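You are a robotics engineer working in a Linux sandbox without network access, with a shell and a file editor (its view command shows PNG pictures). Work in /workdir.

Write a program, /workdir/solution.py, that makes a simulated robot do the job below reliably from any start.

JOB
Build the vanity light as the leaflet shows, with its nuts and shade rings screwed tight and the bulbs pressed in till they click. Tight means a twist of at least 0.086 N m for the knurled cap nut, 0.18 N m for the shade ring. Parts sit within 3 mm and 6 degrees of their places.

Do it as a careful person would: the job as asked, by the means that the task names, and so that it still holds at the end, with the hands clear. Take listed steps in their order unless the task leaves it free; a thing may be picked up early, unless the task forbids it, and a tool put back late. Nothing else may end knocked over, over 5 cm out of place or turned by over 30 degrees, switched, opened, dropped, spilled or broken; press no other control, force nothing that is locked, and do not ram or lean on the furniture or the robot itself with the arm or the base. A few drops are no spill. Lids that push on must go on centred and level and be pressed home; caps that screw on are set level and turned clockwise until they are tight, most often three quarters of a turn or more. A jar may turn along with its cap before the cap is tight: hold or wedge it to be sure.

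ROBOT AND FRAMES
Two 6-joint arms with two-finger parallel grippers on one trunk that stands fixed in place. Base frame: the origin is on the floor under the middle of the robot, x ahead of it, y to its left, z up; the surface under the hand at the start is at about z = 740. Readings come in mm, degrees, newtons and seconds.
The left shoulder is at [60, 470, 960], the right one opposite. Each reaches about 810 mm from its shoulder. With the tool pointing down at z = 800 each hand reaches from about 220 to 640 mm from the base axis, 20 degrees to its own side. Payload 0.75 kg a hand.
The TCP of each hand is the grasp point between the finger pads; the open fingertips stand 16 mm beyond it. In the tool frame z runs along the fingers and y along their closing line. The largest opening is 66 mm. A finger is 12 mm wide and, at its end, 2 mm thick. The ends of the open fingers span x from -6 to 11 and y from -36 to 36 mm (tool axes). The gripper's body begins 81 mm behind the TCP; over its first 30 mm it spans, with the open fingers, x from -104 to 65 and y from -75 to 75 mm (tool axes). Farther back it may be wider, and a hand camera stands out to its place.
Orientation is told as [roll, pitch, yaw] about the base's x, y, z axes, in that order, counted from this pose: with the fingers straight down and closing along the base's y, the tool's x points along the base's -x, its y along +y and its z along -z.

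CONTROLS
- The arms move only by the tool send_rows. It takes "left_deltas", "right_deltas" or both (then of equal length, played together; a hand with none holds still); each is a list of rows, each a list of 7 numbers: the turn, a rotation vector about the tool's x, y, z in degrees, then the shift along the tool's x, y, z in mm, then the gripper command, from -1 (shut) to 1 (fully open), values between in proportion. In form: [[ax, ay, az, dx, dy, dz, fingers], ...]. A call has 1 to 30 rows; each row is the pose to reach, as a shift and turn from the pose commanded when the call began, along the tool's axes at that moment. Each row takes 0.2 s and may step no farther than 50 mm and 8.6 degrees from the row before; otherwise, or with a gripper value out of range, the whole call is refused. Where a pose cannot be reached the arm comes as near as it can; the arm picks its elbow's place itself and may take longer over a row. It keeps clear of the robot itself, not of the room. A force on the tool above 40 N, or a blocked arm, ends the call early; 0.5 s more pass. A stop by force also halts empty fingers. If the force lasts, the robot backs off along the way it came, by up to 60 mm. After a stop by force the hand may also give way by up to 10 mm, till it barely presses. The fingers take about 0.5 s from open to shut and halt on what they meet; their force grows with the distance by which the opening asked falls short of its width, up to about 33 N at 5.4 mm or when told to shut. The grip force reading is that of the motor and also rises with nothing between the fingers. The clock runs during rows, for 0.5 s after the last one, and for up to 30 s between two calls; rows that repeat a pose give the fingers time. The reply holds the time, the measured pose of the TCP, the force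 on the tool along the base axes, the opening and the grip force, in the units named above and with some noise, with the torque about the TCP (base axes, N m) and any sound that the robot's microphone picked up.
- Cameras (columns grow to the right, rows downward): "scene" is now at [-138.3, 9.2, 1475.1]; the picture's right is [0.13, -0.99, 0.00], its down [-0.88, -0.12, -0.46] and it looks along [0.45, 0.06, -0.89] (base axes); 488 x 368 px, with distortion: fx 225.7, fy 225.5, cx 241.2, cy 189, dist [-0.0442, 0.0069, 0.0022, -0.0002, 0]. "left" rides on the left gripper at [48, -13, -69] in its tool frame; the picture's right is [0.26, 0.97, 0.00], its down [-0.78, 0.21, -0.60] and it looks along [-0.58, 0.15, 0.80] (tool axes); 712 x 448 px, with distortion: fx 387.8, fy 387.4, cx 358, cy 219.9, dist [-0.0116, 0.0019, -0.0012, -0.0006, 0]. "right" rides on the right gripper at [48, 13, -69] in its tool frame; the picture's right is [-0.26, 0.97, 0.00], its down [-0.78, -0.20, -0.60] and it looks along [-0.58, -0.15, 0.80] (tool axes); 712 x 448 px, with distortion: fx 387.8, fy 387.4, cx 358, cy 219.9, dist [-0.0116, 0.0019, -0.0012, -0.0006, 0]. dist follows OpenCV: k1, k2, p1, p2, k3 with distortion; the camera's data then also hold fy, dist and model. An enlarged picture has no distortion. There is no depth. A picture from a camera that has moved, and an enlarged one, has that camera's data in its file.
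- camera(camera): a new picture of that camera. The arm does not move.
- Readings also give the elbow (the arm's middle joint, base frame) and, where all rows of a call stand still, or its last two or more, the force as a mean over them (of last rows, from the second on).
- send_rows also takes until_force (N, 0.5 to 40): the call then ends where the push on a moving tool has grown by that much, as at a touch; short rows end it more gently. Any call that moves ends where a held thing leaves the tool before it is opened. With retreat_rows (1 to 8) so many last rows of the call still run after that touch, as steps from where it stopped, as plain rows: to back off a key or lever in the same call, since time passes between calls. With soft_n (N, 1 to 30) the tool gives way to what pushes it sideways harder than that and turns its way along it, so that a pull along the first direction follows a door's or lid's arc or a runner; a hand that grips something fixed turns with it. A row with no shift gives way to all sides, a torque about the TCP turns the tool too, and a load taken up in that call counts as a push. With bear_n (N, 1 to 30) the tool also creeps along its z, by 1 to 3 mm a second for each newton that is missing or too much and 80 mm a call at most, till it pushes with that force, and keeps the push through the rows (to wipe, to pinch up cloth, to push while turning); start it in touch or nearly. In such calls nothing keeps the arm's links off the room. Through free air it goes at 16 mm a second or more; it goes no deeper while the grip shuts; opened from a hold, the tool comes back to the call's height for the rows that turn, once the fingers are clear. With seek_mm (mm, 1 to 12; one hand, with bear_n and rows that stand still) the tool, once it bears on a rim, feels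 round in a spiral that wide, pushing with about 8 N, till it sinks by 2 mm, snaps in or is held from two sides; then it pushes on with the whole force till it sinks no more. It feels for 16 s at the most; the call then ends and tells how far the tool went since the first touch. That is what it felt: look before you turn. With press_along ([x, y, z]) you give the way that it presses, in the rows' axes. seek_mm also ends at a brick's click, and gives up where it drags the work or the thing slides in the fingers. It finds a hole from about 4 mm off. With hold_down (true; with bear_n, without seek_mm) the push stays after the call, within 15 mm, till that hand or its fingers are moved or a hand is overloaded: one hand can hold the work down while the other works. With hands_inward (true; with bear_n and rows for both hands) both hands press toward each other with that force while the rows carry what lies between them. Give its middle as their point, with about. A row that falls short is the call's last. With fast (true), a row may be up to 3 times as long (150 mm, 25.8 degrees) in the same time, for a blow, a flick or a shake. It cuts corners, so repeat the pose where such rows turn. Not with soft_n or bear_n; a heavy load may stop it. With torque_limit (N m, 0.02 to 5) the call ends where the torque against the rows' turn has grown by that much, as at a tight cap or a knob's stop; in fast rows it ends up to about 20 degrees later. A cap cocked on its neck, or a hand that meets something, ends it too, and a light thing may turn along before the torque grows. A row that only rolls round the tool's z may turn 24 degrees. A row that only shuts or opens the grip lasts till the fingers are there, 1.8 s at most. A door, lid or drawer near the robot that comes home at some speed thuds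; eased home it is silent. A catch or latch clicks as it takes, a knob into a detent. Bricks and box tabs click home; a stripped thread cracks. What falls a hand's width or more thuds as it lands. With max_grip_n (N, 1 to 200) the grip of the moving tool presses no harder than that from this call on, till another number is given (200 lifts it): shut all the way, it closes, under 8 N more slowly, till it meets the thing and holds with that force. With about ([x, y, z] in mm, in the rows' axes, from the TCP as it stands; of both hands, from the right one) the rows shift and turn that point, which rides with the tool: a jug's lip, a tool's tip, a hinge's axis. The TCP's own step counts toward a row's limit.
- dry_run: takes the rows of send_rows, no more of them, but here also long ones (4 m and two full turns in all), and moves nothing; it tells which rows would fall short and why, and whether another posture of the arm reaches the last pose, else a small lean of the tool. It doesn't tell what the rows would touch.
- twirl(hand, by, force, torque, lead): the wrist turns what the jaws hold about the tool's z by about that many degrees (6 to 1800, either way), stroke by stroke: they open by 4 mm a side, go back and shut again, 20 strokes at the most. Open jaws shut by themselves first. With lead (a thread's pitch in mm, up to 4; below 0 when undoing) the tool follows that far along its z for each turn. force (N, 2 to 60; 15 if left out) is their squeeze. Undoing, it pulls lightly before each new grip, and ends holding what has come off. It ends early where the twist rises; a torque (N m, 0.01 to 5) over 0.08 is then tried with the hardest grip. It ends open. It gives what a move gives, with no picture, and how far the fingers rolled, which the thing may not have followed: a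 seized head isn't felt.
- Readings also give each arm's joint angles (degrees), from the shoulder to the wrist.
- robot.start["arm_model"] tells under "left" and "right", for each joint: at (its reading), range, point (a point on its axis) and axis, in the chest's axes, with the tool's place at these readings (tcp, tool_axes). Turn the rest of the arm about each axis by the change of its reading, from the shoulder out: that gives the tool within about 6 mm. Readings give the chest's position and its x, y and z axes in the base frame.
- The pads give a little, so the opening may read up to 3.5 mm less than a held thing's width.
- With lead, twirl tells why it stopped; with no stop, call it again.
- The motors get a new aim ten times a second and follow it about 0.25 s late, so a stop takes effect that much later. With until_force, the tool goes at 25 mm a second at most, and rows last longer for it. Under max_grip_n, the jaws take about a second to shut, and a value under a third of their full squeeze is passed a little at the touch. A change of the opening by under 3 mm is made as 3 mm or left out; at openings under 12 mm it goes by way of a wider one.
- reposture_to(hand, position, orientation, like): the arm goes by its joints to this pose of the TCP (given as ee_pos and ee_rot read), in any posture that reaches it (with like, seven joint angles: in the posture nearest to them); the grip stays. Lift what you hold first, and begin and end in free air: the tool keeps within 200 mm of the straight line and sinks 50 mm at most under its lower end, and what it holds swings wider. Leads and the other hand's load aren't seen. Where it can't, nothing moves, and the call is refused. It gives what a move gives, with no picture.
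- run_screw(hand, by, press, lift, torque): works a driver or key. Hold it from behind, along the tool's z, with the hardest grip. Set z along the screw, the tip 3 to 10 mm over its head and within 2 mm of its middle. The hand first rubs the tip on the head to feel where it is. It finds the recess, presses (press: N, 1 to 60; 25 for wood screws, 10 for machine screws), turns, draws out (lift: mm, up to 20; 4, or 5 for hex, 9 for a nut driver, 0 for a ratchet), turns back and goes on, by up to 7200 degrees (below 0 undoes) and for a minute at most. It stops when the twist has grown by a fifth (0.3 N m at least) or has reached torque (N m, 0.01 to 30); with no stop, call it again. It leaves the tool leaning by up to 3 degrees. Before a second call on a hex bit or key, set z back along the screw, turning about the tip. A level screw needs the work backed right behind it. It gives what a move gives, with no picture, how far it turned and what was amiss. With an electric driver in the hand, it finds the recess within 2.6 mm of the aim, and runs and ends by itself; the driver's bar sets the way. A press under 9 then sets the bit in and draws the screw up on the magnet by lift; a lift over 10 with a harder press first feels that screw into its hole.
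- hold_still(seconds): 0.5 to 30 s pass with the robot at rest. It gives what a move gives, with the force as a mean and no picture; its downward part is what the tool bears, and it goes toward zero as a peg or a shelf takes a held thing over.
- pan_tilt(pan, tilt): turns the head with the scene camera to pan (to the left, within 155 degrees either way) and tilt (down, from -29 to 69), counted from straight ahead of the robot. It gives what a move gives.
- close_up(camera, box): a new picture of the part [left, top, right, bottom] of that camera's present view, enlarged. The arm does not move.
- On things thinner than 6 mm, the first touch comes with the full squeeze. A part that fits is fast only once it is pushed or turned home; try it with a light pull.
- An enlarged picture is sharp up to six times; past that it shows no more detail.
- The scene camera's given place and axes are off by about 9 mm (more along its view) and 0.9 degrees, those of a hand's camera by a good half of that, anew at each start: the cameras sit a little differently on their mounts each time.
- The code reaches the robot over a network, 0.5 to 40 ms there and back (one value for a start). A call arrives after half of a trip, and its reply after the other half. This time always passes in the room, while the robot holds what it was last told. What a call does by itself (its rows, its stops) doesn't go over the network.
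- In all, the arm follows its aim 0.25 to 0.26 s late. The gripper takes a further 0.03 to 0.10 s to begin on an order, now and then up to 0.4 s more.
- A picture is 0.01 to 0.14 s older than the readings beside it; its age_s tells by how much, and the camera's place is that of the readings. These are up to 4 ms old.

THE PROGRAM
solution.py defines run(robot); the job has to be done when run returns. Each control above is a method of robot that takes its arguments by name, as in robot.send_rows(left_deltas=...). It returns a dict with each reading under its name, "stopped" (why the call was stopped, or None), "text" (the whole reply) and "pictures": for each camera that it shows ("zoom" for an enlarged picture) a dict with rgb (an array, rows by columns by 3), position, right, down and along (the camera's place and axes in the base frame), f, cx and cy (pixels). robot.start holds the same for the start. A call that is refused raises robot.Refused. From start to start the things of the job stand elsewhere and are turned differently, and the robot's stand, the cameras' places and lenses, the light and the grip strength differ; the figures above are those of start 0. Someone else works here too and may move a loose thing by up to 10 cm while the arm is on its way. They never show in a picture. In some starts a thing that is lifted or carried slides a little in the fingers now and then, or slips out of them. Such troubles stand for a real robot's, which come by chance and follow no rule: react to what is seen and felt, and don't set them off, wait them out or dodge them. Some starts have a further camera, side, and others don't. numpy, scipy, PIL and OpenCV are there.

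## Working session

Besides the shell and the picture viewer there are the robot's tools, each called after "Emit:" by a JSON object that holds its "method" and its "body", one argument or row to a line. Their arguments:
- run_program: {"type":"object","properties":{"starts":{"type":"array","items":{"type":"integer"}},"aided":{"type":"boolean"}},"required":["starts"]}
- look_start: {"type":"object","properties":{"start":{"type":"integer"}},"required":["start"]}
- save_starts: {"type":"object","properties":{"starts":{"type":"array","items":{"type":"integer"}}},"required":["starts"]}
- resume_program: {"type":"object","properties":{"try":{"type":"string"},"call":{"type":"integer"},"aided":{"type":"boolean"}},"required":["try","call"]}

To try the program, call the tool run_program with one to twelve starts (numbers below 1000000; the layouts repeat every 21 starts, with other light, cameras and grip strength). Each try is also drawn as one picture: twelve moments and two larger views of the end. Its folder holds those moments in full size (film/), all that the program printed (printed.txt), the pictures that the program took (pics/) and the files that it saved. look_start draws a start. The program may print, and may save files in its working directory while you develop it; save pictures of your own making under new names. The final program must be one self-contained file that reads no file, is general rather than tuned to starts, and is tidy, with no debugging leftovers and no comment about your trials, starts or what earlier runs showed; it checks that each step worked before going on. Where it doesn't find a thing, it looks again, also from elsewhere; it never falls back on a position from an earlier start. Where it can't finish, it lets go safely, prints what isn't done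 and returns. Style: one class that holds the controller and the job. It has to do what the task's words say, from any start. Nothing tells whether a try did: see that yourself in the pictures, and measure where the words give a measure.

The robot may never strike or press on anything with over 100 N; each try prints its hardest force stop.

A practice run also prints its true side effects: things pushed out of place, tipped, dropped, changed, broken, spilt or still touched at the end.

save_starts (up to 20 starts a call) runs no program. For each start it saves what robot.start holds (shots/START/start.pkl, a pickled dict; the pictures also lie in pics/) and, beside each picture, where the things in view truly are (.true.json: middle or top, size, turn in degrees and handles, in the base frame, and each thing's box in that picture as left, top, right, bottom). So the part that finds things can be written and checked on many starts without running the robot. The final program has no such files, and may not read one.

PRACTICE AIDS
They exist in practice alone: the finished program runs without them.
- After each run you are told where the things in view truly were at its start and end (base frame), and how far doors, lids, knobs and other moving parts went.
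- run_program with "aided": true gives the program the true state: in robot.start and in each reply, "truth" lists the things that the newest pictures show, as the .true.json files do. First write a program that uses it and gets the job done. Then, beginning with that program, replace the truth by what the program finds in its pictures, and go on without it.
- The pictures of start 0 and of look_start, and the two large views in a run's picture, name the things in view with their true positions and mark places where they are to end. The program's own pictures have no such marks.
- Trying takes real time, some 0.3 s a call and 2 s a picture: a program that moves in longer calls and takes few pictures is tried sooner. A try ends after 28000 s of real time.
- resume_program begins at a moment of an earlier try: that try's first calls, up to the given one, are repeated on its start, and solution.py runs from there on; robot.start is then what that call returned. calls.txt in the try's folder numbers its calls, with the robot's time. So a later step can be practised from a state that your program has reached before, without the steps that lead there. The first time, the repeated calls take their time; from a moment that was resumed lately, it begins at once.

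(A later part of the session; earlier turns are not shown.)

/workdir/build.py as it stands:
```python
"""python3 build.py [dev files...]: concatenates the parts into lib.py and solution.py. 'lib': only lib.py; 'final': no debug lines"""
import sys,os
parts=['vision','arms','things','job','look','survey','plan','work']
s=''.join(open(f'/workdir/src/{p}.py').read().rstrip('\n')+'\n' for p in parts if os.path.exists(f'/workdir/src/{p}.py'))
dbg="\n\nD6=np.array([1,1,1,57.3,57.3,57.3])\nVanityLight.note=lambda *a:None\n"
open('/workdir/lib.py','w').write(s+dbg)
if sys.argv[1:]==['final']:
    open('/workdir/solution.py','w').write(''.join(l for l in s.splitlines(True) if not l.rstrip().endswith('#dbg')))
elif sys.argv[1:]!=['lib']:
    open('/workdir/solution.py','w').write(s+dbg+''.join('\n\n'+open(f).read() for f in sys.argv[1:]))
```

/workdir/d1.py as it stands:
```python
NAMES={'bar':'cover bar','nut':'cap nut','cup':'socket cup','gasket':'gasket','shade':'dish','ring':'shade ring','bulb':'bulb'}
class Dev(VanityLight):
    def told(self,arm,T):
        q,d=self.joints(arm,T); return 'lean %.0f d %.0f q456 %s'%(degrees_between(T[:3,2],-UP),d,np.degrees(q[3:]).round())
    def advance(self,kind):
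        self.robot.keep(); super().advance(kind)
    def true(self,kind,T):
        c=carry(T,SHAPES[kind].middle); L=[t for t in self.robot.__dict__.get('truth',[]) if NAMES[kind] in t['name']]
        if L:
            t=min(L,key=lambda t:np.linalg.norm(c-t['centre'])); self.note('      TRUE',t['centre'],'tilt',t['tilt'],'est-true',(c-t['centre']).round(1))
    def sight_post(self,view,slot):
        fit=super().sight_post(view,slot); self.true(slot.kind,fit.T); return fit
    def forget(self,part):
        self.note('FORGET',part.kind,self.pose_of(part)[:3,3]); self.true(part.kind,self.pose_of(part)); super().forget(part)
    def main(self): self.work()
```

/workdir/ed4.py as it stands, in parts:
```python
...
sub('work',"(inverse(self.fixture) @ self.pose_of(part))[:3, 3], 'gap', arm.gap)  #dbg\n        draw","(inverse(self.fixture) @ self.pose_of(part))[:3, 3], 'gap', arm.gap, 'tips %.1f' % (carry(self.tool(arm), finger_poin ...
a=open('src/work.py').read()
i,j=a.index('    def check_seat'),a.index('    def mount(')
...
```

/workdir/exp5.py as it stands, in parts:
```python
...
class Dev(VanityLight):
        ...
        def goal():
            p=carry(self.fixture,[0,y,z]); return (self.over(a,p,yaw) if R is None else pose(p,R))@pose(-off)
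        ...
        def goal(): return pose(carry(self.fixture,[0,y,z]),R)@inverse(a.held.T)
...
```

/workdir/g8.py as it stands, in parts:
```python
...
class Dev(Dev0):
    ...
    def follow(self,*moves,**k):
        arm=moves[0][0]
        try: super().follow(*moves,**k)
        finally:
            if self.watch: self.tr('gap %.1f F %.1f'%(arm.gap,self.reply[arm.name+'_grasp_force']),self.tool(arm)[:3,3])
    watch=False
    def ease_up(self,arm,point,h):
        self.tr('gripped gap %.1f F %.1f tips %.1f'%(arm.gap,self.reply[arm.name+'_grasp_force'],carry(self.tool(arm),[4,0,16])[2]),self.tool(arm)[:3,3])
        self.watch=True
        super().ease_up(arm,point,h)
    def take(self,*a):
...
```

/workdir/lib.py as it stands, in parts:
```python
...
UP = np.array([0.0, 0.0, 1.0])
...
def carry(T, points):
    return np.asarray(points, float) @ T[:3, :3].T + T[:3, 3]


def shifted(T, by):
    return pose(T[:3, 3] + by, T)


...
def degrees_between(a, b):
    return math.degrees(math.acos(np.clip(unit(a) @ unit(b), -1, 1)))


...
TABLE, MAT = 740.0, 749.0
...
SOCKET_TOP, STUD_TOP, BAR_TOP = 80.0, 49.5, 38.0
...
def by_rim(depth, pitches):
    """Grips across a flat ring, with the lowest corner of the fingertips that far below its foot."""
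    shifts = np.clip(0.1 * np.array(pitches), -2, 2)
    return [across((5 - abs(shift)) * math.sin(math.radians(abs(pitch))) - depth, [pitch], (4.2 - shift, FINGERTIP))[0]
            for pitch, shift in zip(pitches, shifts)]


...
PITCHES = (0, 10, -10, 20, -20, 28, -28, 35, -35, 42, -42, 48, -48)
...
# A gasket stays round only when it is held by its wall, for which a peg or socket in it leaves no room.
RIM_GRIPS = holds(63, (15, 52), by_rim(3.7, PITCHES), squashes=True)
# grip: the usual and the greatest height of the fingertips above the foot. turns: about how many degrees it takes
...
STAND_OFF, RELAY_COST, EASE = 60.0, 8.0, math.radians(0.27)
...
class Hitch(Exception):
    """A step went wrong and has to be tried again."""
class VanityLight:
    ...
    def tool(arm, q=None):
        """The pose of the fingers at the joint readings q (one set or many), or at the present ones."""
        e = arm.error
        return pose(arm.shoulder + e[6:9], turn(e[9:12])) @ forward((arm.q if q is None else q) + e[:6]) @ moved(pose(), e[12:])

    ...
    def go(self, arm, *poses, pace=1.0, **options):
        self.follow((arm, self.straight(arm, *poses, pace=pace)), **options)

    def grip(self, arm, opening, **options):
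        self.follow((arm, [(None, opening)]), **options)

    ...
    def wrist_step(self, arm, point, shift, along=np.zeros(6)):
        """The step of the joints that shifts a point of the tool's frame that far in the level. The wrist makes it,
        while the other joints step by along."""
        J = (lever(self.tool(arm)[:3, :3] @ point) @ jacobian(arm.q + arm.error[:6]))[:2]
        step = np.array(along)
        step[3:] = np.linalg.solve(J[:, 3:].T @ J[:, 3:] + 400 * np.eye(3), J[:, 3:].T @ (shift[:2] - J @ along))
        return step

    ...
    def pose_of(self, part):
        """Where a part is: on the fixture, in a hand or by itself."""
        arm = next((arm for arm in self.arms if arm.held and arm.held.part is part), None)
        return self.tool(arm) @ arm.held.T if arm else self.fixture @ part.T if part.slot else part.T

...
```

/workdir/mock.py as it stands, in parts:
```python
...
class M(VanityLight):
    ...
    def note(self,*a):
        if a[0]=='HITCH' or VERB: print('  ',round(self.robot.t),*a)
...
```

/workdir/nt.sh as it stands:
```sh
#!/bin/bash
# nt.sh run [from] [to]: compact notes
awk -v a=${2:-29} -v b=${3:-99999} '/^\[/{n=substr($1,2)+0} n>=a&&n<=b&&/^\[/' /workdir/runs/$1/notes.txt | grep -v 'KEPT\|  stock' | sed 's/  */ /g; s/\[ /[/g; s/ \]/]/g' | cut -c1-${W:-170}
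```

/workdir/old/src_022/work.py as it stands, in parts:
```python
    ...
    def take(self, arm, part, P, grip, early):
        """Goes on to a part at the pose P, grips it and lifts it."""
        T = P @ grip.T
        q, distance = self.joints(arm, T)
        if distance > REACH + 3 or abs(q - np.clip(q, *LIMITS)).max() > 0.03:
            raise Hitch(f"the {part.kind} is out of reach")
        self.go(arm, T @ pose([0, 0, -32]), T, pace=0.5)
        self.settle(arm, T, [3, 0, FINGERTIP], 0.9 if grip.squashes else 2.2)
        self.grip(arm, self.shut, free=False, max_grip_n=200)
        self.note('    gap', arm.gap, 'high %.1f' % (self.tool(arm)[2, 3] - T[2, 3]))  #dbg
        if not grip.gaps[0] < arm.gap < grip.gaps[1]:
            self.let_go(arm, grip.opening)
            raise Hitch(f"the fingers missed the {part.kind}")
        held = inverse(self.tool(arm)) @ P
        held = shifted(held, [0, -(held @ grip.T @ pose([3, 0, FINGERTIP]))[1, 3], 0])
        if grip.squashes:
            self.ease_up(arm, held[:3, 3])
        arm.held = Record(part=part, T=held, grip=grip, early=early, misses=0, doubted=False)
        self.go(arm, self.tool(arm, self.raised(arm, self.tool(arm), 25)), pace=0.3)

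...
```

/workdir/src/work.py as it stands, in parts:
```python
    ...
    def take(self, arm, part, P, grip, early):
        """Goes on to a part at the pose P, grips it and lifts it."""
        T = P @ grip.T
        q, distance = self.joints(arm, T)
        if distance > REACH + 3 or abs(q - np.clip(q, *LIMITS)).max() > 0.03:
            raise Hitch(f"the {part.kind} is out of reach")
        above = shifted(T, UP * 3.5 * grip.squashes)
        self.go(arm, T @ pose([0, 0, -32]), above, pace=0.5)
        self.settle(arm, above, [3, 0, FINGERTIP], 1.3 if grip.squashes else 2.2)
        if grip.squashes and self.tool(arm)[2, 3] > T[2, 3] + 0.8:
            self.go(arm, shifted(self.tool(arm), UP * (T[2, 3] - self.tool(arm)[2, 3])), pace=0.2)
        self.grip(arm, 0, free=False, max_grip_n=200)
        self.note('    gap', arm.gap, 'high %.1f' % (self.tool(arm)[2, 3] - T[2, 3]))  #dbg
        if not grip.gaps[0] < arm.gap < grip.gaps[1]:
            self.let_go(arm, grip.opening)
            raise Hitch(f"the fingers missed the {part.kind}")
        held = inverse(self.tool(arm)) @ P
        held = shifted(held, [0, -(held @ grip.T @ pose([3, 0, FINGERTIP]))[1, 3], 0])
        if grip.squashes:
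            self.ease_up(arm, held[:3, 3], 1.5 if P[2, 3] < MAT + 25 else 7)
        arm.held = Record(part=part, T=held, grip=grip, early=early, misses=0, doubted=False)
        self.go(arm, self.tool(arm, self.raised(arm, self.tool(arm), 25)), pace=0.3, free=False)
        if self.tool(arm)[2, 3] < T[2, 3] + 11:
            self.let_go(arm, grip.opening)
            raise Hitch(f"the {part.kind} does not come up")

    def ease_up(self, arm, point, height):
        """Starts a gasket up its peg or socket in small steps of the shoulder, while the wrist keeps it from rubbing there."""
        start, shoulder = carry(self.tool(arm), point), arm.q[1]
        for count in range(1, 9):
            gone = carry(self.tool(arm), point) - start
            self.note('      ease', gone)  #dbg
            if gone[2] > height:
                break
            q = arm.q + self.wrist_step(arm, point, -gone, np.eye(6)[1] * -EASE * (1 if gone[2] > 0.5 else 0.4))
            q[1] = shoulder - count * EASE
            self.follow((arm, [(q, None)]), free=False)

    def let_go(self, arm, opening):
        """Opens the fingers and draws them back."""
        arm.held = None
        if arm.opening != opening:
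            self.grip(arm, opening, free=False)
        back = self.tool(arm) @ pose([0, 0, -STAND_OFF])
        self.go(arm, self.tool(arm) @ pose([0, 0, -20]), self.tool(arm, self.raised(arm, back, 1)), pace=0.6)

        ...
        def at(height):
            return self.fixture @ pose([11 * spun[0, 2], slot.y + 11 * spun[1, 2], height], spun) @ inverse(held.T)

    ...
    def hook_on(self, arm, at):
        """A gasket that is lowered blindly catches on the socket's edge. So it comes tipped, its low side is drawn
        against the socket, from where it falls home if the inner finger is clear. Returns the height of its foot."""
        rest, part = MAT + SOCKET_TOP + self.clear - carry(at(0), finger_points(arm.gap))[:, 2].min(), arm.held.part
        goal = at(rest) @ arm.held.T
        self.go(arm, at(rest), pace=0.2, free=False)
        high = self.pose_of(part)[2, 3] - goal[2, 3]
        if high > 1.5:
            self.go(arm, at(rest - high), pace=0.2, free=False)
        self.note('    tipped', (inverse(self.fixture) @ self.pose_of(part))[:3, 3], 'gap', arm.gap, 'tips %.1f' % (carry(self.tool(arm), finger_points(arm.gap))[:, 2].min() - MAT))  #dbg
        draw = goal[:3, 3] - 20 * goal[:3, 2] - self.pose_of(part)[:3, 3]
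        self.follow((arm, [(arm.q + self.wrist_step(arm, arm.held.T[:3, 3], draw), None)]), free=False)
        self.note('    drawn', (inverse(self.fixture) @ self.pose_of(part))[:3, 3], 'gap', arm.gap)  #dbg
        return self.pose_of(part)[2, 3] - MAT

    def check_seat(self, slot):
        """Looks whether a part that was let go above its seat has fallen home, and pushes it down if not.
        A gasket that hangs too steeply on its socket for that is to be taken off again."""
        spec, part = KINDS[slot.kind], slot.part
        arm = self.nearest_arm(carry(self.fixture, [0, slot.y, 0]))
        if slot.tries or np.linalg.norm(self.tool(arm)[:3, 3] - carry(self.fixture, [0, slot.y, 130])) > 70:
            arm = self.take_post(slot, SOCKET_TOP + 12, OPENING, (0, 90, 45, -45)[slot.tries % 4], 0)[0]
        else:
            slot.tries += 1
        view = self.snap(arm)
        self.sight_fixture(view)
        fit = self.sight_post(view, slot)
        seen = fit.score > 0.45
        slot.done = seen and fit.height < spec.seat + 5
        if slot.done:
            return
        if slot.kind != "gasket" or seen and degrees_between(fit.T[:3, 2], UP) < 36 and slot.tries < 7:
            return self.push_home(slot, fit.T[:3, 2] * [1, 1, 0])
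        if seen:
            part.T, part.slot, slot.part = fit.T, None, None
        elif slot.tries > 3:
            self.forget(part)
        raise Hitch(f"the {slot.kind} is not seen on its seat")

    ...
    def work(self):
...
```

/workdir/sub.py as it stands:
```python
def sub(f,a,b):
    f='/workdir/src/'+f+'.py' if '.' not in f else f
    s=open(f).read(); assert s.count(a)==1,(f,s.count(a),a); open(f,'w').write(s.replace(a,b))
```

```bash
cd /workdir
cat > ed5.py <<'E'
from sub import sub
sub('work','''        above = shifted(T, UP * 3.5 * grip.squashes)
''','''        above = shifted(T, UP * 2.5 * grip.squashes)
''')
sub('work','''        if grip.squashes and self.tool(arm)[2, 3] > T[2, 3] + 0.8:
            self.go(arm, shifted(self.tool(arm), UP * (T[2, 3] - self.tool(arm)[2, 3])), pace=0.2)
''','''        if grip.squashes:
            self.sink_to(arm, T[2, 3])
''')
sub('work','''            self.ease_up(arm, held[:3, 3], 1.5 if P[2, 3] < MAT + 25 else 7)
''','''            self.ease_up(arm, held[:3, 3])
''')
sub('work','''self.tool(arm), 25)), pace=0.3, free=False)''','''self.tool(arm), 25)), pace=0.3, free=False, max_grip_n=200)''')
sub('work','''        if self.tool(arm)[2, 3] < T[2, 3] + 11:''','''        if self.tool(arm)[2, 3] < T[2, 3] + 12:''')
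a=open('src/work.py').read()
i,j=a.index('    def ease_up'),a.index('    def let_go(')
a=a[:i]+'''    def sink_to(self, arm, height):
        """Lowers the tool the last few millimetres to a height."""
        for _ in range(3):
            above = self.tool(arm)[2, 3] - height
            if above > 1.2:
                self.go(arm, shifted(self.tool(arm), -UP * above), pace=0.2, free=False)

    def ease_up(self, arm, point):
        """Lifts a gasket off its peg or socket in small steps of the shoulder, while the wrist keeps it from rubbing there.
        It collapses as it comes free: the fingers need time to follow, and must not clamp the peg then."""
        start, shoulder = carry(self.tool(arm), point), arm.q[1]
        for count in range(1, 12):
            gone = carry(self.tool(arm), point) - start
            self.note('      ease', gone)  #dbg
            if gone[2] > 10.5:
                break
            q = arm.q + self.wrist_step(arm, point, -gone, np.eye(6)[1] * -EASE * (1 if gone[2] > 0.5 else 0.4))
            q[1] = shoulder - count * EASE
            self.follow((arm, [(q, None)]), free=False, max_grip_n=200 if arm.gap > 45 else 7)

'''+a[j:]
open('src/work.py','w').write(a)
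sub('work','''        self.go(arm, at(rest), pace=0.2, free=False)
        high = self.pose_of(part)[2, 3] - goal[2, 3]
        if high > 1.5:
            self.go(arm, at(rest - high), pace=0.2, free=False)
''','''        self.go(arm, at(rest), pace=0.2, free=False)
        if self.pose_of(part)[2, 3] > goal[2, 3] + 1.5:
            self.sink_to(arm, at(rest)[2, 3] + 0.5)
''')
sub('work','SOCKET_TOP + self.clear -','SOCKET_TOP + 2.5 -')
sub('work','degrees_between(fit.T[:3, 2], UP) < 36','degrees_between(fit.T[:3, 2], UP) < 31')
sub('things','by_rim(3.7, PITCHES)','by_rim(5.0, PITCHES)')
E
python3 ed5.py; sed -i 's/def ease_up(self,arm,point,h)/def ease_up(self,arm,point)/; s/super().ease_up(arm,point,h)/super().ease_up(arm,point)/; /self.clear=/d; /KINDS\[.gasket.\].tilt=/d' g8.py
W=170 ./nt.sh 019_start29 | grep -n -E "HITCH|FORGET|SEARCH" | head -20
```

```text
210:[277 408.9] HITCH the gasket is stuck on its socket
215:[282 414.8] HITCH the gasket is stuck on its socket
240:[309 446.8] HITCH the gasket is stuck on its socket
268:[338 482.4] HITCH a move was stopped: stopped in row 4 (left hand): the force on the tool passed its limit at 40 N (the readings are from after the stop); the commanded p
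273:[345 489.9] HITCH the gasket is stuck on its socket
277:[349 493.2] HITCH the fixture was not where it had been
282:[354 499.6] HITCH the gasket is stuck on its socket
287:[359 505.5] HITCH the gasket is stuck on its socket
324:[394 558.7] HITCH the shade did not go onto its post
335:[403 582.6] HITCH the shade did not go onto its post
356:[423 606.7] HITCH the shade is stuck on its socket
376:[449 637.3] HITCH the fingers missed the shade
380:[451 640.1] FORGET shade [351.33 -133.35 748.29]
382:[451 640.1] HITCH the shade is not where it was
383:[451 640.1] SEARCH shade [351.33 -133.35 748.29] 0
408:[478 689.1] HITCH the shade did not go onto its post
419:[487 710.8] HITCH the shade did not go onto its post
431:[496 731.0] HITCH the shade did not go onto its post
533:[625 922.7] FORGET ring [327.15 101.71 749.]
535:[625 922.7] HITCH the ring is not where it was
```

```bash
cd /workdir && W=150 ./nt.sh 019_start29 | sed -n '310,400p' | grep -v -E "settle|KEPT"
```

```text
[383 529.6] seat 0.88 0.93 n105 [-0.27 -1.11 56.52] tilt 0.6 want 59.5
[383 529.6] TRUE [436.0, 158.0, 822.0] tilt 0 est-true [-4.1 2.4 0.4]
[383 529.6] PICK shade left cost 1.6 grip 0 [366.31 478.14 750.73] lean 17 d 422 q456 [0. 62. -77.] to 140.0
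[385 532.2] fixture hidden
[385 532.2] part 0.83 0.83 n154 [-0.38 -0.63 -2.07] axis [0. -0.01 1.] z 748.7
[387 534.5] gap 2.4 high 0.0
[388 535.8] DELIVER shade cost 0.9 140.0 lean 18 d 384 q456 [18. 49. -5.]
[390 538.7] load 0.71 n154 [0.9 -3.82 0.27 1.8 -0.41 0.02] at [5.91 43.32 56.56] gap 2.4
[390 538.7] calib 0.42 n389 chi 2 [-1.49 0.46 0.64 0.03 -0.14 0.17] fixture [-0.66 0.19 0.24]
[392 540.9] lower to 74.0: 79.8 [-0.22 136.71] [-5.4, -1.5, 15.1]
[393 557.6] > send_rows the left tool went since the first touch: [-4.0, -0.4, -0.6]
[393 557.6] sought 80.3 [-0.51 133.01]
[394 558.7] HITCH the shade did not go onto its post
[394 558.7] DELIVER shade cost 1.0 140.0 lean 20 d 364 q456 [21. 44. 1.]
[396 560.4] load 0.71 n151 [2.01 0.15 -0.67 -0.23 2.19 1.04] at [7.92 43.47 55.89] gap 2.4
[396 560.4] calib 0.56 n308 chi 1 [0.93 -0.3 0.16 0.16 0.16 -0.09] fixture [0.39 -0.11 -0.07]
[401 565.0] lower to 74.0: 84.1 [-1.22 131.54] [-3.7, 0.9, 4.8]
[402 581.7] > send_rows the left tool went since the first touch: [1.7, 4.7, -3.9]
[402 581.7] sought 82.0 [4.05 132.13]
[403 582.6] HITCH the shade did not go onto its post
[403 582.6] DELIVER shade cost 1.0 -140.0 lean 20 d 533 q456 [15. 62. 10.]
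[405 585.0] load 0.76 n151 [1.98 0.23 -0.31 -0.08 2.2 0.98] at [9.9 43.71 55.58] gap 2.4
[405 585.0] calib 0.49 n125 chi 2 [-1.55 0.14 0.13 -0.14 0.06 0.24] fixture [-0.52 0.15 -0.11]
[410 589.8] lower to 74.0: 77.0 [-39.32 -134.92] [-4.8, 8.1, 0.1]
[411 591.1] lower to 64.0: 71.1 [-40.8 -138.04] [-6.2, 8.3, 5.2]
[412 596.7] STOPPED send_rows stopped in row 3 (left hand): it sank and bears again, or is held from two sides; the commanded pose is now the measured
[412 596.7] > send_rows the left tool went since the first touch: [-2.3, 2.1, -11.1]
[412 596.7] sought 61.8 [-43.09 -135.58]
[415 598.7] fixture not seen 0.21 n143
[415 598.7] seat 0.09 0.22 n96 [-0.94 0.25 52.61] tilt 1.9 want 59.5
[415 598.7] TRUE [382.0, 27.0, 798.0] tilt 59 est-true [46.6 -4.9 20.5]
[419 601.8] calib 0.54 n171 chi 1 [0.61 0.42 0.27 0.03 -0.08 -0.07] fixture [0.34 0.3 -0.01]
[419 601.8] POST shade -140.0 left lean 0 d 594 q456 [-5. 87. -0.]
[422 605.5] pushed to 70.9 want 64.0 [6.9, -7.5, 0.0]
[423 606.7] HITCH the shade is stuck on its socket
[425 608.4] calib 0.77 n129 chi 0 [0.25 0.19 0.25 0.04 -0.06 0.05] fixture [0.16 0.15 0.03]
[425 608.4] POST shade -140.0 left lean 0 d 589 q456 [-5. 85. 90.]
[427 611.1] pushed to 58.3 want 64.0 [6.0, -5.4, 12.6]
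[428 612.5] PICK shade right cost 11.8 grip 0 [607.23 -239.44 754.26] lean 18 d 526 q456 [19. 54. 10.] to [351.54 -131.5]
[433 618.7] fixture hidden
[433 618.7] part 0.83 0.83 n119 [3.32 0.34 -6.11] axis [-0.02 -0.01 1.] z 748.1
[435 620.9] gap 2.4 high -2.4
[436 622.2] DELIVER shade cost 11.1 [351.54 -131.5] lean 18 d 382 q456 [28. 36. -1.]
[438 624.2] load 0.70 n166 [0.56 -2.95 -1.06 1.09 0.59 0.07] at [3.79 44.24 52.5] gap 2.4
[438 624.2] fixture hidden
[439 625.5] put down [-0.07 -0.01 -0.3 -0.05 -0.02 0.4]
[441 627.7] PICK shade left cost 2.3 grip 0 [351.47 -131.51 749.] lean 18 d 546 q456 [-3. 48. 82.] to 140.0
[444 632.5] fixture hidden
[444 632.5] part 0.85 0.85 n156 [-0.14 -1.84 -0.71] axis [-0. 0.01 1.] z 748.3
[447 635.3] gap 0.0 high 2.2
[449 637.3] HITCH the fingers missed the shade
[449 637.3] PICK shade left cost 4.3 grip 1 [351.33 -133.35 748.29] lean 19 d 542 q456 [-5. 45. -92.] to 140.0
[451 640.1] fixture hidden
[451 640.1] part 0.10 0.11 n130 [-10.4 18. -1.96] axis [-0. 0.01 1.] z 746.3
[451 640.1] FORGET shade [351.33 -133.35 748.29]
[451 640.1] TRUE [376.0, -228.0, 766.0] tilt 0 est-true [-24.7 94.8 -0.8]
[451 640.1] HITCH the shade is not where it was
[451 640.1] SEARCH shade [351.33 -133.35 748.29] 0
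[454 645.0] calib 0.45 n282 chi 3 [-1.3 -0.65 1.86 0.22 -0.1 -0.2] fixture [-0.17 -0.76 -0.14]
[454 645.0] PICK shade right cost 11.8 grip 0 [373.94 -224.52 750.88] lean 17 d 518 q456 [1. 78. -86.] to [351.2 -131.86]
[456 646.9] fixture hidden
[456 646.9] part 0.87 0.91 n108 [1.06 -0.13 -2.89] axis [0.01 0. 1.] z 748.0
[458 649.1] gap 2.4 high -1.3
[459 650.4] DELIVER shade cost 11.1 [351.2 -131.86] lean 18 d 381 q456 [28. 36. -1.]
[461 652.6] load 0.72 n169 [-1.84 -2.98 -0.54 0.96 1.57 0.06] at [2.49 44.11 54.44] gap 2.4
[461 652.6] fixture hidden
[462 653.9] put down [-0.65 -0.21 -0.41 -0.2 -0.24 0.47]
[464 656.1] PICK shade left cost 2.3 grip 0 [350.55 -132.06 749.] lean 18 d 546 q456 [-3. 48. 82.] to 140.0
[467 660.8] fixture hidden
[467 660.8] part 0.85 0.85 n154 [-0.01 1.27 -0.88] axis [-0. 0.01 1.] z 748.1
[471 664.4] gap 2.4 high -1.8
```

```bash
cd /workdir && W=150 ./nt.sh 019_start29 | sed -n '528,560p' | grep -v -E "settle|KEPT"; W=150 ./nt.sh 019_start29 | grep -E "stock|PICK ring|put down" | head -32
```

```text
[619 913.6] fixture not seen 0.21 n240
[620 915.0] put down [0.4 7.83 14.21 1.57 -0.79 0.74]
[622 917.2] PICK ring left cost 0.2 grip 0 [327.17 101.7 749.] lean 0 d 457 q456 [-6. 49. -5.] to 0.0
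[625 922.7] calib 0.39 n335 chi 1 [0.5 0.06 -0.59 -0.08 -0.26 -0.25] fixture [0.63 -0.43 -0.11]
[625 922.7] part 0.29 0.29 n216 [-14.07 -11.26 -1.77] axis [0. -0.01 1.] z 747.2
[625 922.7] FORGET ring [327.15 101.71 749.]
[625 922.7] TRUE [302.0, 95.0, 772.0] tilt 90 est-true [25.2 6.7 -13.2]
[625 922.7] HITCH the ring is not where it was
[625 922.7] SEARCH ring [327.15 101.71 749.] 0
[627 924.5] calib 0.55 n664 chi 7 [-1.01 -0.06 2.25 0.21 -0.09 0.1] fixture [-0.89 0.65 0.1]
[627 924.5] seat 0.04 0.29 n54 [0.21 -0.01 69.19] tilt 1.0 want 64.0
[627 924.5] TRUE [439.0, 301.0, 824.0] tilt 0 est-true [-7.2 -137.1 4.]
[627 924.5] SEARCH ring [327.15 101.71 749.] 0.7
[629 926.6] calib 0.55 n434 chi 1 [-0.1 -0.02 0.01 0.08 -0.15 0.1] fixture [-0.09 0.02 0.02]
[629 926.6] seat 0.04 0.20 n89 [0.2 -0.02 68.47] tilt 1.2 want 64.0
[629 926.6] TRUE [439.0, 301.0, 824.0] tilt 0 est-true [-7.3 -137.1 3.3]
[629 926.6] SEARCH ring [327.15 101.71 749.] -0.7
[631 929.1] fixture not seen 0.38 n343
[631 929.1] seat 0.03 0.16 n97 [-0.05 -0.02 73.84] tilt 2.3 want 64.0
[631 929.1] TRUE [439.0, 301.0, 824.0] tilt 0 est-true [-7.7 -136.9 8.6]
[631 929.1] SEARCH ring [330.06 33.27 749.] 0
[633 931.3] calib 0.45 n517 chi 1 [-0.57 0.24 0.27 -0.18 -0.09 -0.01] fixture [-0.06 0.08 -0.01]
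[633 931.3] seat 0.03 0.18 n92 [0.07 0.03 68.89] tilt 0.4 want 64.0
[633 931.3] TRUE [439.0, 301.0, 824.0] tilt 0 est-true [-7.4 -137. 3.7]
[633 931.3] SEARCH ring [329.25 273.27 749.] 0
[635 933.6] calib 0.58 n496 chi 1 [-0.31 -0.4 1.33 0.13 0.03 0.15] fixture [-0.14 0.15 0.01]
[635 933.6] seat 0.03 0.18 n75 [-0.15 -0. 71.12] tilt 0.4 want 64.0
[635 933.6] TRUE [439.0, 301.0, 824.0] tilt 0 est-true [-7.7 -136.9 5.9]
[635 933.6] SEARCH ring [610.06 34.22 749.] 0
[637 936.0] calib 0.54 n357 chi 2 [-0.21 -0.52 -0.8 -0.23 -0.17 -0.02] fixture [0.18 -0.28 -0.07]
[637 936.0] seat 0.05 0.31 n61 [-0.72 0.99 68.52] tilt 0.4 want 64.0
[637 936.0] TRUE [439.0, 301.0, 824.0] tilt 0 est-true [-8.1 -136.2 3.3]
[637 936.0] SEARCH ring [330.88 -206.73 749.] 0
[124 186.0] put down [0.85 1.32 -0.41 0.13 -0.03 0.04]
[212 329.9] put down [2.4 -0.08 0.31 0.37 0.15 -0.16]
[240 363.3] put down [-0.76 0.04 0.52 -0.17 0.17 0.02]
[439 625.5] put down [-0.07 -0.01 -0.3 -0.05 -0.02 0.4]
[462 653.9] put down [-0.65 -0.21 -0.41 -0.2 -0.24 0.47]
[510 743.1] PICK ring right cost 10.7 grip 9 [535.22 -4.66 750.39] lean 42 d 566 q456 [47. 47. 95.] to -140.0
[566 842.2] PICK ring left cost 11.4 grip 16 [603.19 36.34 749.95] lean 35 d 575 q456 [2. 34. -14.] to 140.0
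[609 900.8] PICK ring right cost 20.1 grip 10 [678.73 -103.64 741.17] lean 42 d 576 q456 [-4. 24. 2.] to [326.77 93.87]
[620 915.0] put down [0.4 7.83 14.21 1.57 -0.79 0.74]
[622 917.2] PICK ring left cost 0.2 grip 0 [327.17 101.7 749.] lean 0 d 457 q456 [-6. 49. -5.] to 0.0
```

```bash
cd /workdir && cat > ed6.py <<'E'
from sub import sub
sub('work','''        if slot.kind != "gasket" or seen and degrees_between(fit.T[:3, 2], UP) < 31 and slot.tries < 7:
''','''        if slot.tries < 7 and (slot.kind != "gasket" or seen and degrees_between(fit.T[:3, 2], UP) < 31):
''')
sub('work','''        A gasket that hangs too steeply on its socket for that is to be taken off again."""''','''        One that will not go, like a gasket that hangs steeply on its socket, is to be taken off again."""''')
sub('work','UP * (spec.top - SOCKET_TOP - 16)','UP * (spec.top - SOCKET_TOP - 20)')
sub('work','''        if height > spec.top + 4.5:
            raise Hitch(f"the {slot.kind} is stuck on its socket")
''','''        if not -3.5 < height - spec.top < 4.5:
            raise Hitch(f"the {slot.kind} was not felt on its seat")
''')
E
python3 ed6.py; python3 build.py lib && timeout 500 python3 mock.py 6 | tail -3 && python3 build.py d1.py harness.py
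```

```text
The vanity light is built.
6 robot s 690 calls 437 pics 80 real 23 {}
```

Emit:
{"method": "run_program", "body": {
  "starts": [63,66,67,69,71,72,74,82],
  "aided": true
}}

```text
start 63: the program ran to its end; ended at 885 s after 648 calls; force stops 0; side effects: none; picture: runs/024_start63/film.png
truly, at the start (base frame, mm): lamp cover bar middle [327.0, 150.0, 760.0], turned -90.0 degrees; socket cup middle [367.0, -339.0, 755.0], turned -167.0 degrees; shade gasket middle [573.0, 355.0, 759.0], turned 90.0 degrees; frosted dish shade middle [327.0, 523.0, 766.0], turned 80.0 degrees; socket cup middle [335.0, -161.0, 758.0], turned -98.0 degrees; shade gasket middle [573.0, 275.0, 759.0], turned 90.0 degrees; frosted dish shade middle [558.0, 509.0, 766.0], turned 7.0 degrees; socket cup middle [420.0, -140.0, 758.0], turned 90.0 degrees; shade gasket middle [573.0, 195.0, 759.0], turned 90.0 degrees; frosted dish shade middle [609.0, -197.0, 766.0], turned -52.0 degrees; knurled cap nut middle [420.0, -220.0, 759.0], turned 90.0 degrees; knurled cap nut middle [262.0, -262.0, 749.0], turned -82.0 degrees; shade ring middle [581.0, 116.0, 759.0], turned -70.0 degrees; push-in bulb middle [528.0, 709.0, 759.0], turned 59.0 degrees; shade ring middle [560.0, 13.0, 759.0], turned -124.0 degrees; push-in bulb middle [408.0, 699.0, 759.0], turned 35.0 degrees
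truly, at the end (base frame, mm): lamp cover bar middle [441.0, 151.0, 776.0], turned -90.0 degrees; frosted dish shade middle [441.0, 290.0, 826.0], turned -60.0 degrees; frosted dish shade middle [442.0, 150.0, 826.0], turned -35.0 degrees; frosted dish shade middle [442.0, 11.0, 826.0], turned -31.0 degrees; knurled cap nut middle [440.0, 221.0, 796.0], turned -175.0 degrees; shade ring middle [440.0, 291.0, 823.0], turned 141.0 degrees; push-in bulb middle [440.0, 291.0, 854.0], turned -59.0 degrees; shade ring middle [441.0, 151.0, 823.0], turned -4.0 degrees; push-in bulb middle [441.0, 151.0, 854.0], turned 151.0 degrees; shade ring middle [441.0, 11.0, 823.0], turned 137.0 degrees; push-in bulb middle [441.0, 11.0, 854.0], turned 10.0 degrees; blue t-shirt middle [633.0, -456.0, 772.0], its own corners (two of the hem, then the upper outer ends) [[554.0, -460.0, 741.0], [626.0, -452.0, 741.0], [682.0, -554.0, 741.0], [578.0, -379.0, 741.0]], the middle of its top edge [717.0, -479.0, 745.0], 21% lying open; lamp backplate middle [441.0, 151.0, 789.0], turned -90.0 degrees; lamp parts board middle [455.0, 150.0, 751.0], turned -90.0 degrees
The vanity light is built.

start 66: the program ran to its end; ended at 895 s after 644 calls; force stops 1, the hardest at 40 N; side effects: none; picture: runs/024_start66/film.png
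truly, at the start (base frame, mm): lamp cover bar middle [355.0, 103.0, 760.0], turned -93.0 degrees; socket cup middle [351.0, -173.0, 758.0], turned 36.0 degrees; shade gasket middle [623.0, 305.0, 759.0], turned 90.0 degrees; frosted dish shade middle [420.0, 425.0, 766.0], turned 90.0 degrees; socket cup middle [344.0, -296.0, 758.0], turned -10.0 degrees; shade gasket middle [623.0, 225.0, 759.0], turned 90.0 degrees; frosted dish shade middle [579.0, 440.0, 766.0], turned -15.0 degrees; socket cup middle [470.0, -190.0, 758.0], turned 90.0 degrees; shade gasket middle [623.0, 145.0, 759.0], turned 90.0 degrees; frosted dish shade middle [595.0, -235.0, 766.0], turned 90.0 degrees; knurled cap nut middle [486.0, -249.0, 759.0], turned -134.0 degrees; knurled cap nut middle [412.0, -239.0, 759.0], turned 126.0 degrees; shade ring middle [586.0, -131.0, 759.0], turned 116.0 degrees; push-in bulb middle [447.0, 618.0, 759.0], turned -52.0 degrees; shade ring middle [673.0, -129.0, 759.0], turned -139.0 degrees; push-in bulb middle [634.0, 559.0, 768.0], turned 95.0 degrees
truly, at the end (base frame, mm): lamp cover bar middle [491.0, 102.0, 776.0], turned -90.0 degrees; frosted dish shade middle [493.0, 102.0, 826.0], turned -60.0 degrees; frosted dish shade middle [492.0, 240.0, 826.0], turned -31.0 degrees; socket cup middle [491.0, -38.0, 796.0], turned 61.0 degrees; shade gasket middle [491.0, -38.0, 807.0], turned 120.0 degrees; frosted dish shade middle [491.0, -39.0, 826.0], turned 88.0 degrees; knurled cap nut middle [492.0, 171.0, 796.0], turned -150.0 degrees; knurled cap nut middle [491.0, 31.0, 796.0], turned -37.0 degrees; shade ring middle [492.0, 241.0, 823.0], turned 78.0 degrees; push-in bulb middle [491.0, 101.0, 854.0], turned 160.0 degrees; shade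 ring middle [491.0, 101.0, 823.0], turned -135.0 degrees; push-in bulb middle [492.0, 241.0, 854.0], turned 110.0 degrees; shade ring middle [491.0, -39.0, 823.0], turned -149.0 degrees; push-in bulb middle [491.0, -39.0, 854.0], turned 129.0 degrees; blue t-shirt middle [683.0, -505.0, 772.0], its own corners (two of the hem, then the upper outer ends) [[604.0, -510.0, 741.0], [676.0, -502.0, 741.0], [733.0, -604.0, 741.0], [628.0, -429.0, 741.0]], the middle of its top edge [767.0, -528.0, 745.0], 21% lying open; lamp backplate middle [491.0, 101.0, 789.0], turned -90.0 degrees
The vanity light is built.

start 67: the program ran to its end; ended at 631 s after 652 calls; force stops 0; side effects: none; picture: runs/024_start67/film.png
truly, at the start (base frame, mm): lamp cover bar middle [327.0, 150.0, 760.0], turned -90.0 degrees; socket cup middle [366.0, -294.0, 758.0], turned -3.0 degrees; shade gasket middle [573.0, 355.0, 759.0], turned 90.0 degrees; frosted dish shade middle [356.0, 506.0, 766.0], turned 120.0 degrees; socket cup middle [294.0, -162.0, 758.0], turned 128.0 degrees; shade gasket middle [573.0, 275.0, 759.0], turned 90.0 degrees; frosted dish shade middle [540.0, 475.0, 766.0], turned 90.0 degrees; socket cup middle [420.0, -140.0, 758.0], turned 90.0 degrees; shade gasket middle [573.0, 195.0, 759.0], turned 90.0 degrees; frosted dish shade middle [602.0, -231.0, 766.0], turned -146.0 degrees; knurled cap nut middle [479.0, -206.0, 759.0], turned 109.0 degrees; knurled cap nut middle [637.0, -57.0, 749.0], turned -93.0 degrees; shade ring middle [536.0, 102.0, 759.0], turned -172.0 degrees; push-in bulb middle [416.0, 660.0, 759.0], turned 141.0 degrees; shade ring middle [570.0, 16.0, 759.0], turned 49.0 degrees; push-in bulb middle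 [549.0, 719.0, 759.0], turned 152.0 degrees
truly, at the end (base frame, mm): lamp cover bar middle [443.0, 151.0, 776.0], turned -90.0 degrees; socket cup middle [366.0, -294.0, 758.0], turned -3.0 degrees; shade gasket middle [573.0, 355.0, 759.0], turned 90.0 degrees; frosted dish shade middle [356.0, 506.0, 766.0], turned 120.0 degrees; socket cup middle [294.0, -162.0, 758.0], turned 129.0 degrees; shade gasket middle [573.0, 275.0, 759.0], turned 90.0 degrees; frosted dish shade middle [540.0, 475.0, 766.0], turned 90.0 degrees; socket cup middle [420.0, -140.0, 758.0], turned 90.0 degrees; shade gasket middle [573.0, 195.0, 759.0], turned 90.0 degrees; frosted dish shade middle [602.0, -231.0, 766.0], turned -146.0 degrees; knurled cap nut middle [442.0, 80.0, 796.0], turned -145.0 degrees; knurled cap nut middle [452.0, 202.0, 796.0], turned -157.0 degrees; shade ring middle [536.0, 102.0, 759.0], turned -172.0 degrees; push-in bulb middle [416.0, 660.0, 759.0], turned 141.0 degrees; shade ring middle [570.0, 16.0, 759.0], turned 49.0 degrees; push-in bulb middle [549.0, 719.0, 759.0], turned 152.0 degrees
Stopped: a nut was not found.
Not done: nut, cup, cup, cup, gasket, gasket, gasket, shade, shade, shade, ring, ring, ring, bulb, bulb, bulb.

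start 69: the program ran to its end; ended at 946 s after 707 calls; force stops 0; side effects: none; picture: runs/024_start69/film.png
truly, at the start (base frame, mm): lamp cover bar middle [377.0, 200.0, 760.0], turned -90.0 degrees; socket cup middle [321.0, -96.0, 755.0], turned 14.0 degrees; shade gasket middle [623.0, 405.0, 759.0], turned 90.0 degrees; frosted dish shade middle [362.0, 671.0, 766.0], turned -91.0 degrees; socket cup middle [366.0, -192.0, 758.0], turned 62.0 degrees; shade gasket middle [623.0, 325.0, 759.0], turned 90.0 degrees; frosted dish shade middle [646.0, 535.0, 766.0], turned -116.0 degrees; socket cup middle [470.0, -90.0, 758.0], turned 90.0 degrees; shade gasket middle [623.0, 245.0, 759.0], turned 90.0 degrees; frosted dish shade middle [619.0, -150.0, 766.0], turned -155.0 degrees; knurled cap nut middle [494.0, -150.0, 759.0], turned -32.0 degrees; knurled cap nut middle [552.0, -268.0, 759.0], turned 173.0 degrees; shade ring middle [606.0, 150.0, 759.0], turned 79.0 degrees; push-in bulb middle [652.0, 668.0, 767.0], turned 106.0 degrees; shade ring middle [673.0, 71.0, 759.0], turned 57.0 degrees; push-in bulb middle [517.0, 725.0, 759.0], turned 25.0 degrees
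truly, at the end (base frame, mm): lamp cover bar middle [489.0, 201.0, 776.0], turned -90.0 degrees; frosted dish shade middle [490.0, 202.0, 826.0], turned -157.0 degrees; frosted dish shade middle [489.0, 342.0, 826.0], turned -139.0 degrees; socket cup middle [489.0, 203.0, 796.0], turned 132.0 degrees; frosted dish shade middle [491.0, 63.0, 826.0], turned 159.0 degrees; knurled cap nut middle [488.0, 272.0, 796.0], turned 14.0 degrees; knurled cap nut middle [489.0, 132.0, 796.0], turned -151.0 degrees; shade ring middle [487.0, 342.0, 823.0], turned -100.0 degrees; push-in bulb middle [487.0, 342.0, 854.0], turned -100.0 degrees; shade ring middle [489.0, 62.0, 823.0], turned 79.0 degrees; push-in bulb middle [489.0, 62.0, 854.0], turned 79.0 degrees; shade ring middle [488.0, 202.0, 823.0], turned -26.0 degrees; push-in bulb middle [488.0, 202.0, 854.0], turned -90.0 degrees; lamp backplate middle [488.0, 202.0, 789.0], turned -90.0 degrees; lamp parts board middle [505.0, 200.0, 751.0], turned -90.0 degrees; blue t-shirt middle [683.0, -405.0, 772.0], its own corners (two of the hem, then the upper outer ends) [[604.0, -410.0, 741.0], [676.0, -402.0, 741.0], [733.0, -504.0, 741.0], [628.0, -329.0, 741.0]], the middle of its top edge [767.0, -428.0, 745.0], 21% lying open
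The vanity light is built.

start 71: the program ran to its end; ended at 942 s after 690 calls; force stops 0; side effects: none; picture: runs/024_start71/film.png
truly, at the start (base frame, mm): lamp cover bar middle [327.0, 150.0, 760.0], turned -90.0 degrees; socket cup middle [323.0, -367.0, 749.0], turned -35.0 degrees; shade gasket middle [573.0, 355.0, 759.0], turned 90.0 degrees; frosted dish shade middle [370.0, 475.0, 766.0], turned 90.0 degrees; socket cup middle [315.0, -255.0, 758.0], turned 156.0 degrees; shade gasket middle [573.0, 275.0, 759.0], turned 90.0 degrees; frosted dish shade middle [540.0, 475.0, 766.0], turned 90.0 degrees; socket cup middle [420.0, -140.0, 758.0], turned 90.0 degrees; shade gasket middle [573.0, 195.0, 759.0], turned 90.0 degrees; frosted dish shade middle [612.0, -242.0, 766.0], turned 147.0 degrees; knurled cap nut middle [456.0, -191.0, 759.0], turned 139.0 degrees; knurled cap nut middle [382.0, -272.0, 759.0], turned 21.0 degrees; shade ring middle [685.0, -106.0, 750.0], turned -152.0 degrees; push-in bulb middle [531.0, 663.0, 759.0], turned -13.0 degrees; shade ring middle [606.0, 34.0, 759.0], turned -116.0 degrees; push-in bulb middle [693.0, 506.0, 759.0], turned -124.0 degrees
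truly, at the end (base frame, mm): lamp cover bar middle [439.0, 153.0, 776.0], turned -91.0 degrees; socket cup middle [441.0, 291.0, 796.0], turned -54.0 degrees; shade gasket middle [439.0, 152.0, 807.0], turned 38.0 degrees; frosted dish shade middle [442.0, 292.0, 826.0], turned -39.0 degrees; socket cup middle [440.0, 152.0, 796.0], turned -161.0 degrees; shade gasket middle [442.0, 292.0, 807.0], turned 99.0 degrees; frosted dish shade middle [440.0, 152.0, 826.0], turned 46.0 degrees; socket cup middle [437.0, 11.0, 796.0], turned 50.0 degrees; shade gasket middle [438.0, 12.0, 807.0], turned 38.0 degrees; frosted dish shade middle [437.0, 12.0, 826.0], turned 156.0 degrees; knurled cap nut middle [440.0, 222.0, 796.0], turned -177.0 degrees; knurled cap nut middle [438.0, 82.0, 796.0], turned -124.0 degrees; shade ring middle [437.0, 12.0, 823.0], turned -106.0 degrees; push-in bulb middle [441.0, 292.0, 854.0], turned -6.0 degrees; shade ring middle [441.0, 292.0, 823.0], turned 32.0 degrees; push-in bulb middle [439.0, 152.0, 854.0], turned -156.0 degrees
The vanity light is built.

start 72: the simulator could not run this start; take another

start 74: the program ran to its end; ended at 885 s after 650 calls; force stops 0; side effects: none; picture: runs/024_start74/film.png
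truly, at the start (base frame, mm): lamp cover bar middle [327.0, 350.0, 760.0], turned -90.0 degrees; socket cup middle [349.0, -36.0, 758.0], turned 57.0 degrees; shade gasket middle [573.0, 555.0, 759.0], turned 90.0 degrees; frosted dish shade middle [370.0, 675.0, 766.0], turned 90.0 degrees; socket cup middle [363.0, -139.0, 754.0], turned 60.0 degrees; shade gasket middle [573.0, 475.0, 759.0], turned 90.0 degrees; frosted dish shade middle [540.0, 675.0, 766.0], turned 90.0 degrees; socket cup middle [420.0, 60.0, 758.0], turned 90.0 degrees; shade gasket middle [573.0, 395.0, 759.0], turned 90.0 degrees; frosted dish shade middle [642.0, 2.0, 763.0], turned 101.0 degrees; knurled cap nut middle [451.0, 9.0, 759.0], turned 25.0 degrees; knurled cap nut middle [324.0, 99.0, 759.0], turned -65.0 degrees; shade ring middle [573.0, 305.0, 759.0], turned 90.0 degrees; push-in bulb middle [489.0, 796.0, 772.0], turned 63.0 degrees; shade ring middle [607.0, 213.0, 759.0], turned 24.0 degrees; push-in bulb middle [303.0, 796.0, 768.0], turned 169.0 degrees
truly, at the end (base frame, mm): lamp cover bar middle [439.0, 351.0, 776.0], turned -89.0 degrees; socket cup middle [441.0, 212.0, 796.0], turned 88.0 degrees; shade gasket middle [437.0, 491.0, 807.0], turned -18.0 degrees; frosted dish shade middle [440.0, 351.0, 826.0], turned -49.0 degrees; socket cup middle [437.0, 492.0, 796.0], turned -14.0 degrees; shade gasket middle [439.0, 351.0, 807.0], turned -68.0 degrees; frosted dish shade middle [441.0, 212.0, 826.0], turned 31.0 degrees; socket cup middle [439.0, 352.0, 796.0], turned 122.0 degrees; shade gasket middle [441.0, 211.0, 807.0], turned 65.0 degrees; frosted dish shade middle [436.0, 490.0, 826.0], turned -35.0 degrees; knurled cap nut middle [438.0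, 421.0, 796.0], turned -31.0 degrees; shade ring middle [439.0, 351.0, 823.0], turned 82.0 degrees; push-in bulb middle [441.0, 211.0, 854.0], turned 34.0 degrees; shade ring middle [441.0, 211.0, 823.0], turned -169.0 degrees; push-in bulb middle [439.0, 351.0, 854.0], turned 28.0 degrees; shade ring middle [437.0, 491.0, 823.0], turned -160.0 degrees
The vanity light is built.

start 82: the program ran to its end; ended at 896 s after 656 calls; force stops 0; side effects: none; picture: runs/024_start82/film.png
truly, at the start (base frame, mm): lamp cover bar middle [303.0, 235.0, 760.0], turned -87.0 degrees; socket cup middle [330.0, -284.0, 755.0], turned 8.0 degrees; shade gasket middle [573.0, 405.0, 759.0], turned 90.0 degrees; frosted dish shade middle [370.0, 525.0, 766.0], turned 90.0 degrees; socket cup middle [322.0, -91.0, 758.0], turned 79.0 degrees; shade gasket middle [573.0, 325.0, 759.0], turned 90.0 degrees; frosted dish shade middle [655.0, 544.0, 762.0], turned 161.0 degrees; socket cup middle [420.0, -90.0, 758.0], turned 90.0 degrees; shade gasket middle [573.0, 245.0, 759.0], turned 90.0 degrees; frosted dish shade middle [545.0, -135.0, 766.0], turned 90.0 degrees; knurled cap nut middle [442.0, -143.0, 759.0], turned 72.0 degrees; knurled cap nut middle [657.0, -99.0, 750.0], turned -115.0 degrees; shade ring middle [545.0, 99.0, 759.0], turned 116.0 degrees; push-in bulb middle [499.0, 510.0, 768.0], turned 172.0 degrees; shade ring middle [633.0, -16.0, 757.0], turned 178.0 degrees; push-in bulb middle [520.0, 745.0, 759.0], turned 159.0 degrees
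truly, at the end (base frame, mm): lamp cover bar middle [443.0, 201.0, 776.0], turned -91.0 degrees; socket cup middle [443.0, 200.0, 796.0], turned -159.0 degrees; shade gasket middle [442.0, 200.0, 807.0], turned 48.0 degrees; frosted dish shade middle [443.0, 199.0, 826.0], turned -60.0 degrees; socket cup middle [441.0, 61.0, 796.0], turned 99.0 degrees; shade gasket middle [444.0, 341.0, 807.0], turned 59.0 degrees; frosted dish shade middle [441.0, 60.0, 826.0], turned 175.0 degrees; socket cup middle [444.0, 341.0, 796.0], turned -80.0 degrees; shade gasket middle [441.0, 60.0, 807.0], turned 68.0 degrees; frosted dish shade middle [446.0, 341.0, 826.0], turned -165.0 degrees; knurled cap nut middle [442.0, 131.0, 796.0], turned 98.0 degrees; knurled cap nut middle [443.0, 271.0, 796.0], turned -8.0 degrees; shade ring middle [443.0, 201.0, 823.0], turned 157.0 degrees; push-in bulb middle [443.0, 201.0, 854.0], turned -107.0 degrees; shade ring middle [444.0, 341.0, 823.0], turned -61.0 degrees; push-in bulb middle [441.0, 61.0, 854.0], turned 170.0 degrees
The vanity light is built.
```

```bash
cd /workdir && cp -r src old/src_024 && for d in runs/024_*; do echo "== $d $(cat $d/printed.txt | tr '\n' ' ' | cut -c1-200)"; grep -E "HITCH|Traceback|REFUSED" $d/notes.txt | sed 's/HITCH //' | cut -c1-80 | head -24; done
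```

```text
== runs/024_start63 The vanity light is built. 
[138 202.8] the nut lies otherwise in the fingers
[241 364.9] the cup slipped out of the fingers
[588 818.2] the hand did not get to its place
== runs/024_start66 The vanity light is built. 
== runs/024_start67 Stopped: a nut was not found. Not done: nut, cup, cup, cup, gasket, gasket, gasket, shade, shade, shade, ring, ring, ring, bulb, bulb, bulb. 
[109 169.9] the nut is not tight yet
[117 178.9] the fingers missed the nut on its post
[125 186.4] the fingers missed the nut on its post
[176 249.7] the nut is out of reach
[198 281.5] the nut lies otherwise in the fingers
[215 301.1] the fingers missed the nut on its post
[221 307.4] the fingers missed the nut on its post
[227 313.8] the fingers missed the nut on its post
[233 320.3] the fingers missed the nut on its post
[311 362.9] a nut was not found
[380 418.6] a nut was not found
[448 470.6] a nut was not found
[516 522.4] a nut was not found
[584 572.2] a nut was not found
[651 620.8] a nut was not found
== runs/024_start69 The vanity light is built. 
[448 595.0] the shade is not where it was
[458 606.4] the shade slipped out of the fingers
== runs/024_start71 The vanity light is built. 
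[589 824.5] the ring is not tight yet
== runs/024_start72 
[338 463.4] the gasket slipped out of the fingers
[418 553.7] the shade slipped out of the fingers
[448 585.0] the shade lies otherwise in the fingers
[546 739.1] no ring can be reached
[550 743.1] the ring is not where it was
[590 787.5] no ring can be reached
[628 833.8] no ring can be reached
[650 863.9] no ring can be reached
[688 907.1] no ring can be reached
[726 953.9] no ring can be reached
[764 1000.1] no ring can be reached
[802 1046.9] no ring can be reached
[840 1093.3] no ring can be reached
[862 1123.2] no ring can be reached
[900 1166.7] no ring can be reached
== runs/024_start74 The vanity light is built. 
[263 393.9] the gasket does not come up
[298 427.7] the gasket is not seen on its seat
[335 465.1] the gasket is not where it was
[348 481.3] the gasket slipped out of the fingers
[422 563.0] the shade lies otherwise in the fingers
[601 828.4] the bulb is not where it was
== runs/024_start82 The vanity light is built. 
[138 209.4] the nut lies otherwise in the fingers
[140 210.7] the nut lies otherwise in the fingers
[142 212.1] the nut lies otherwise in the fingers
```

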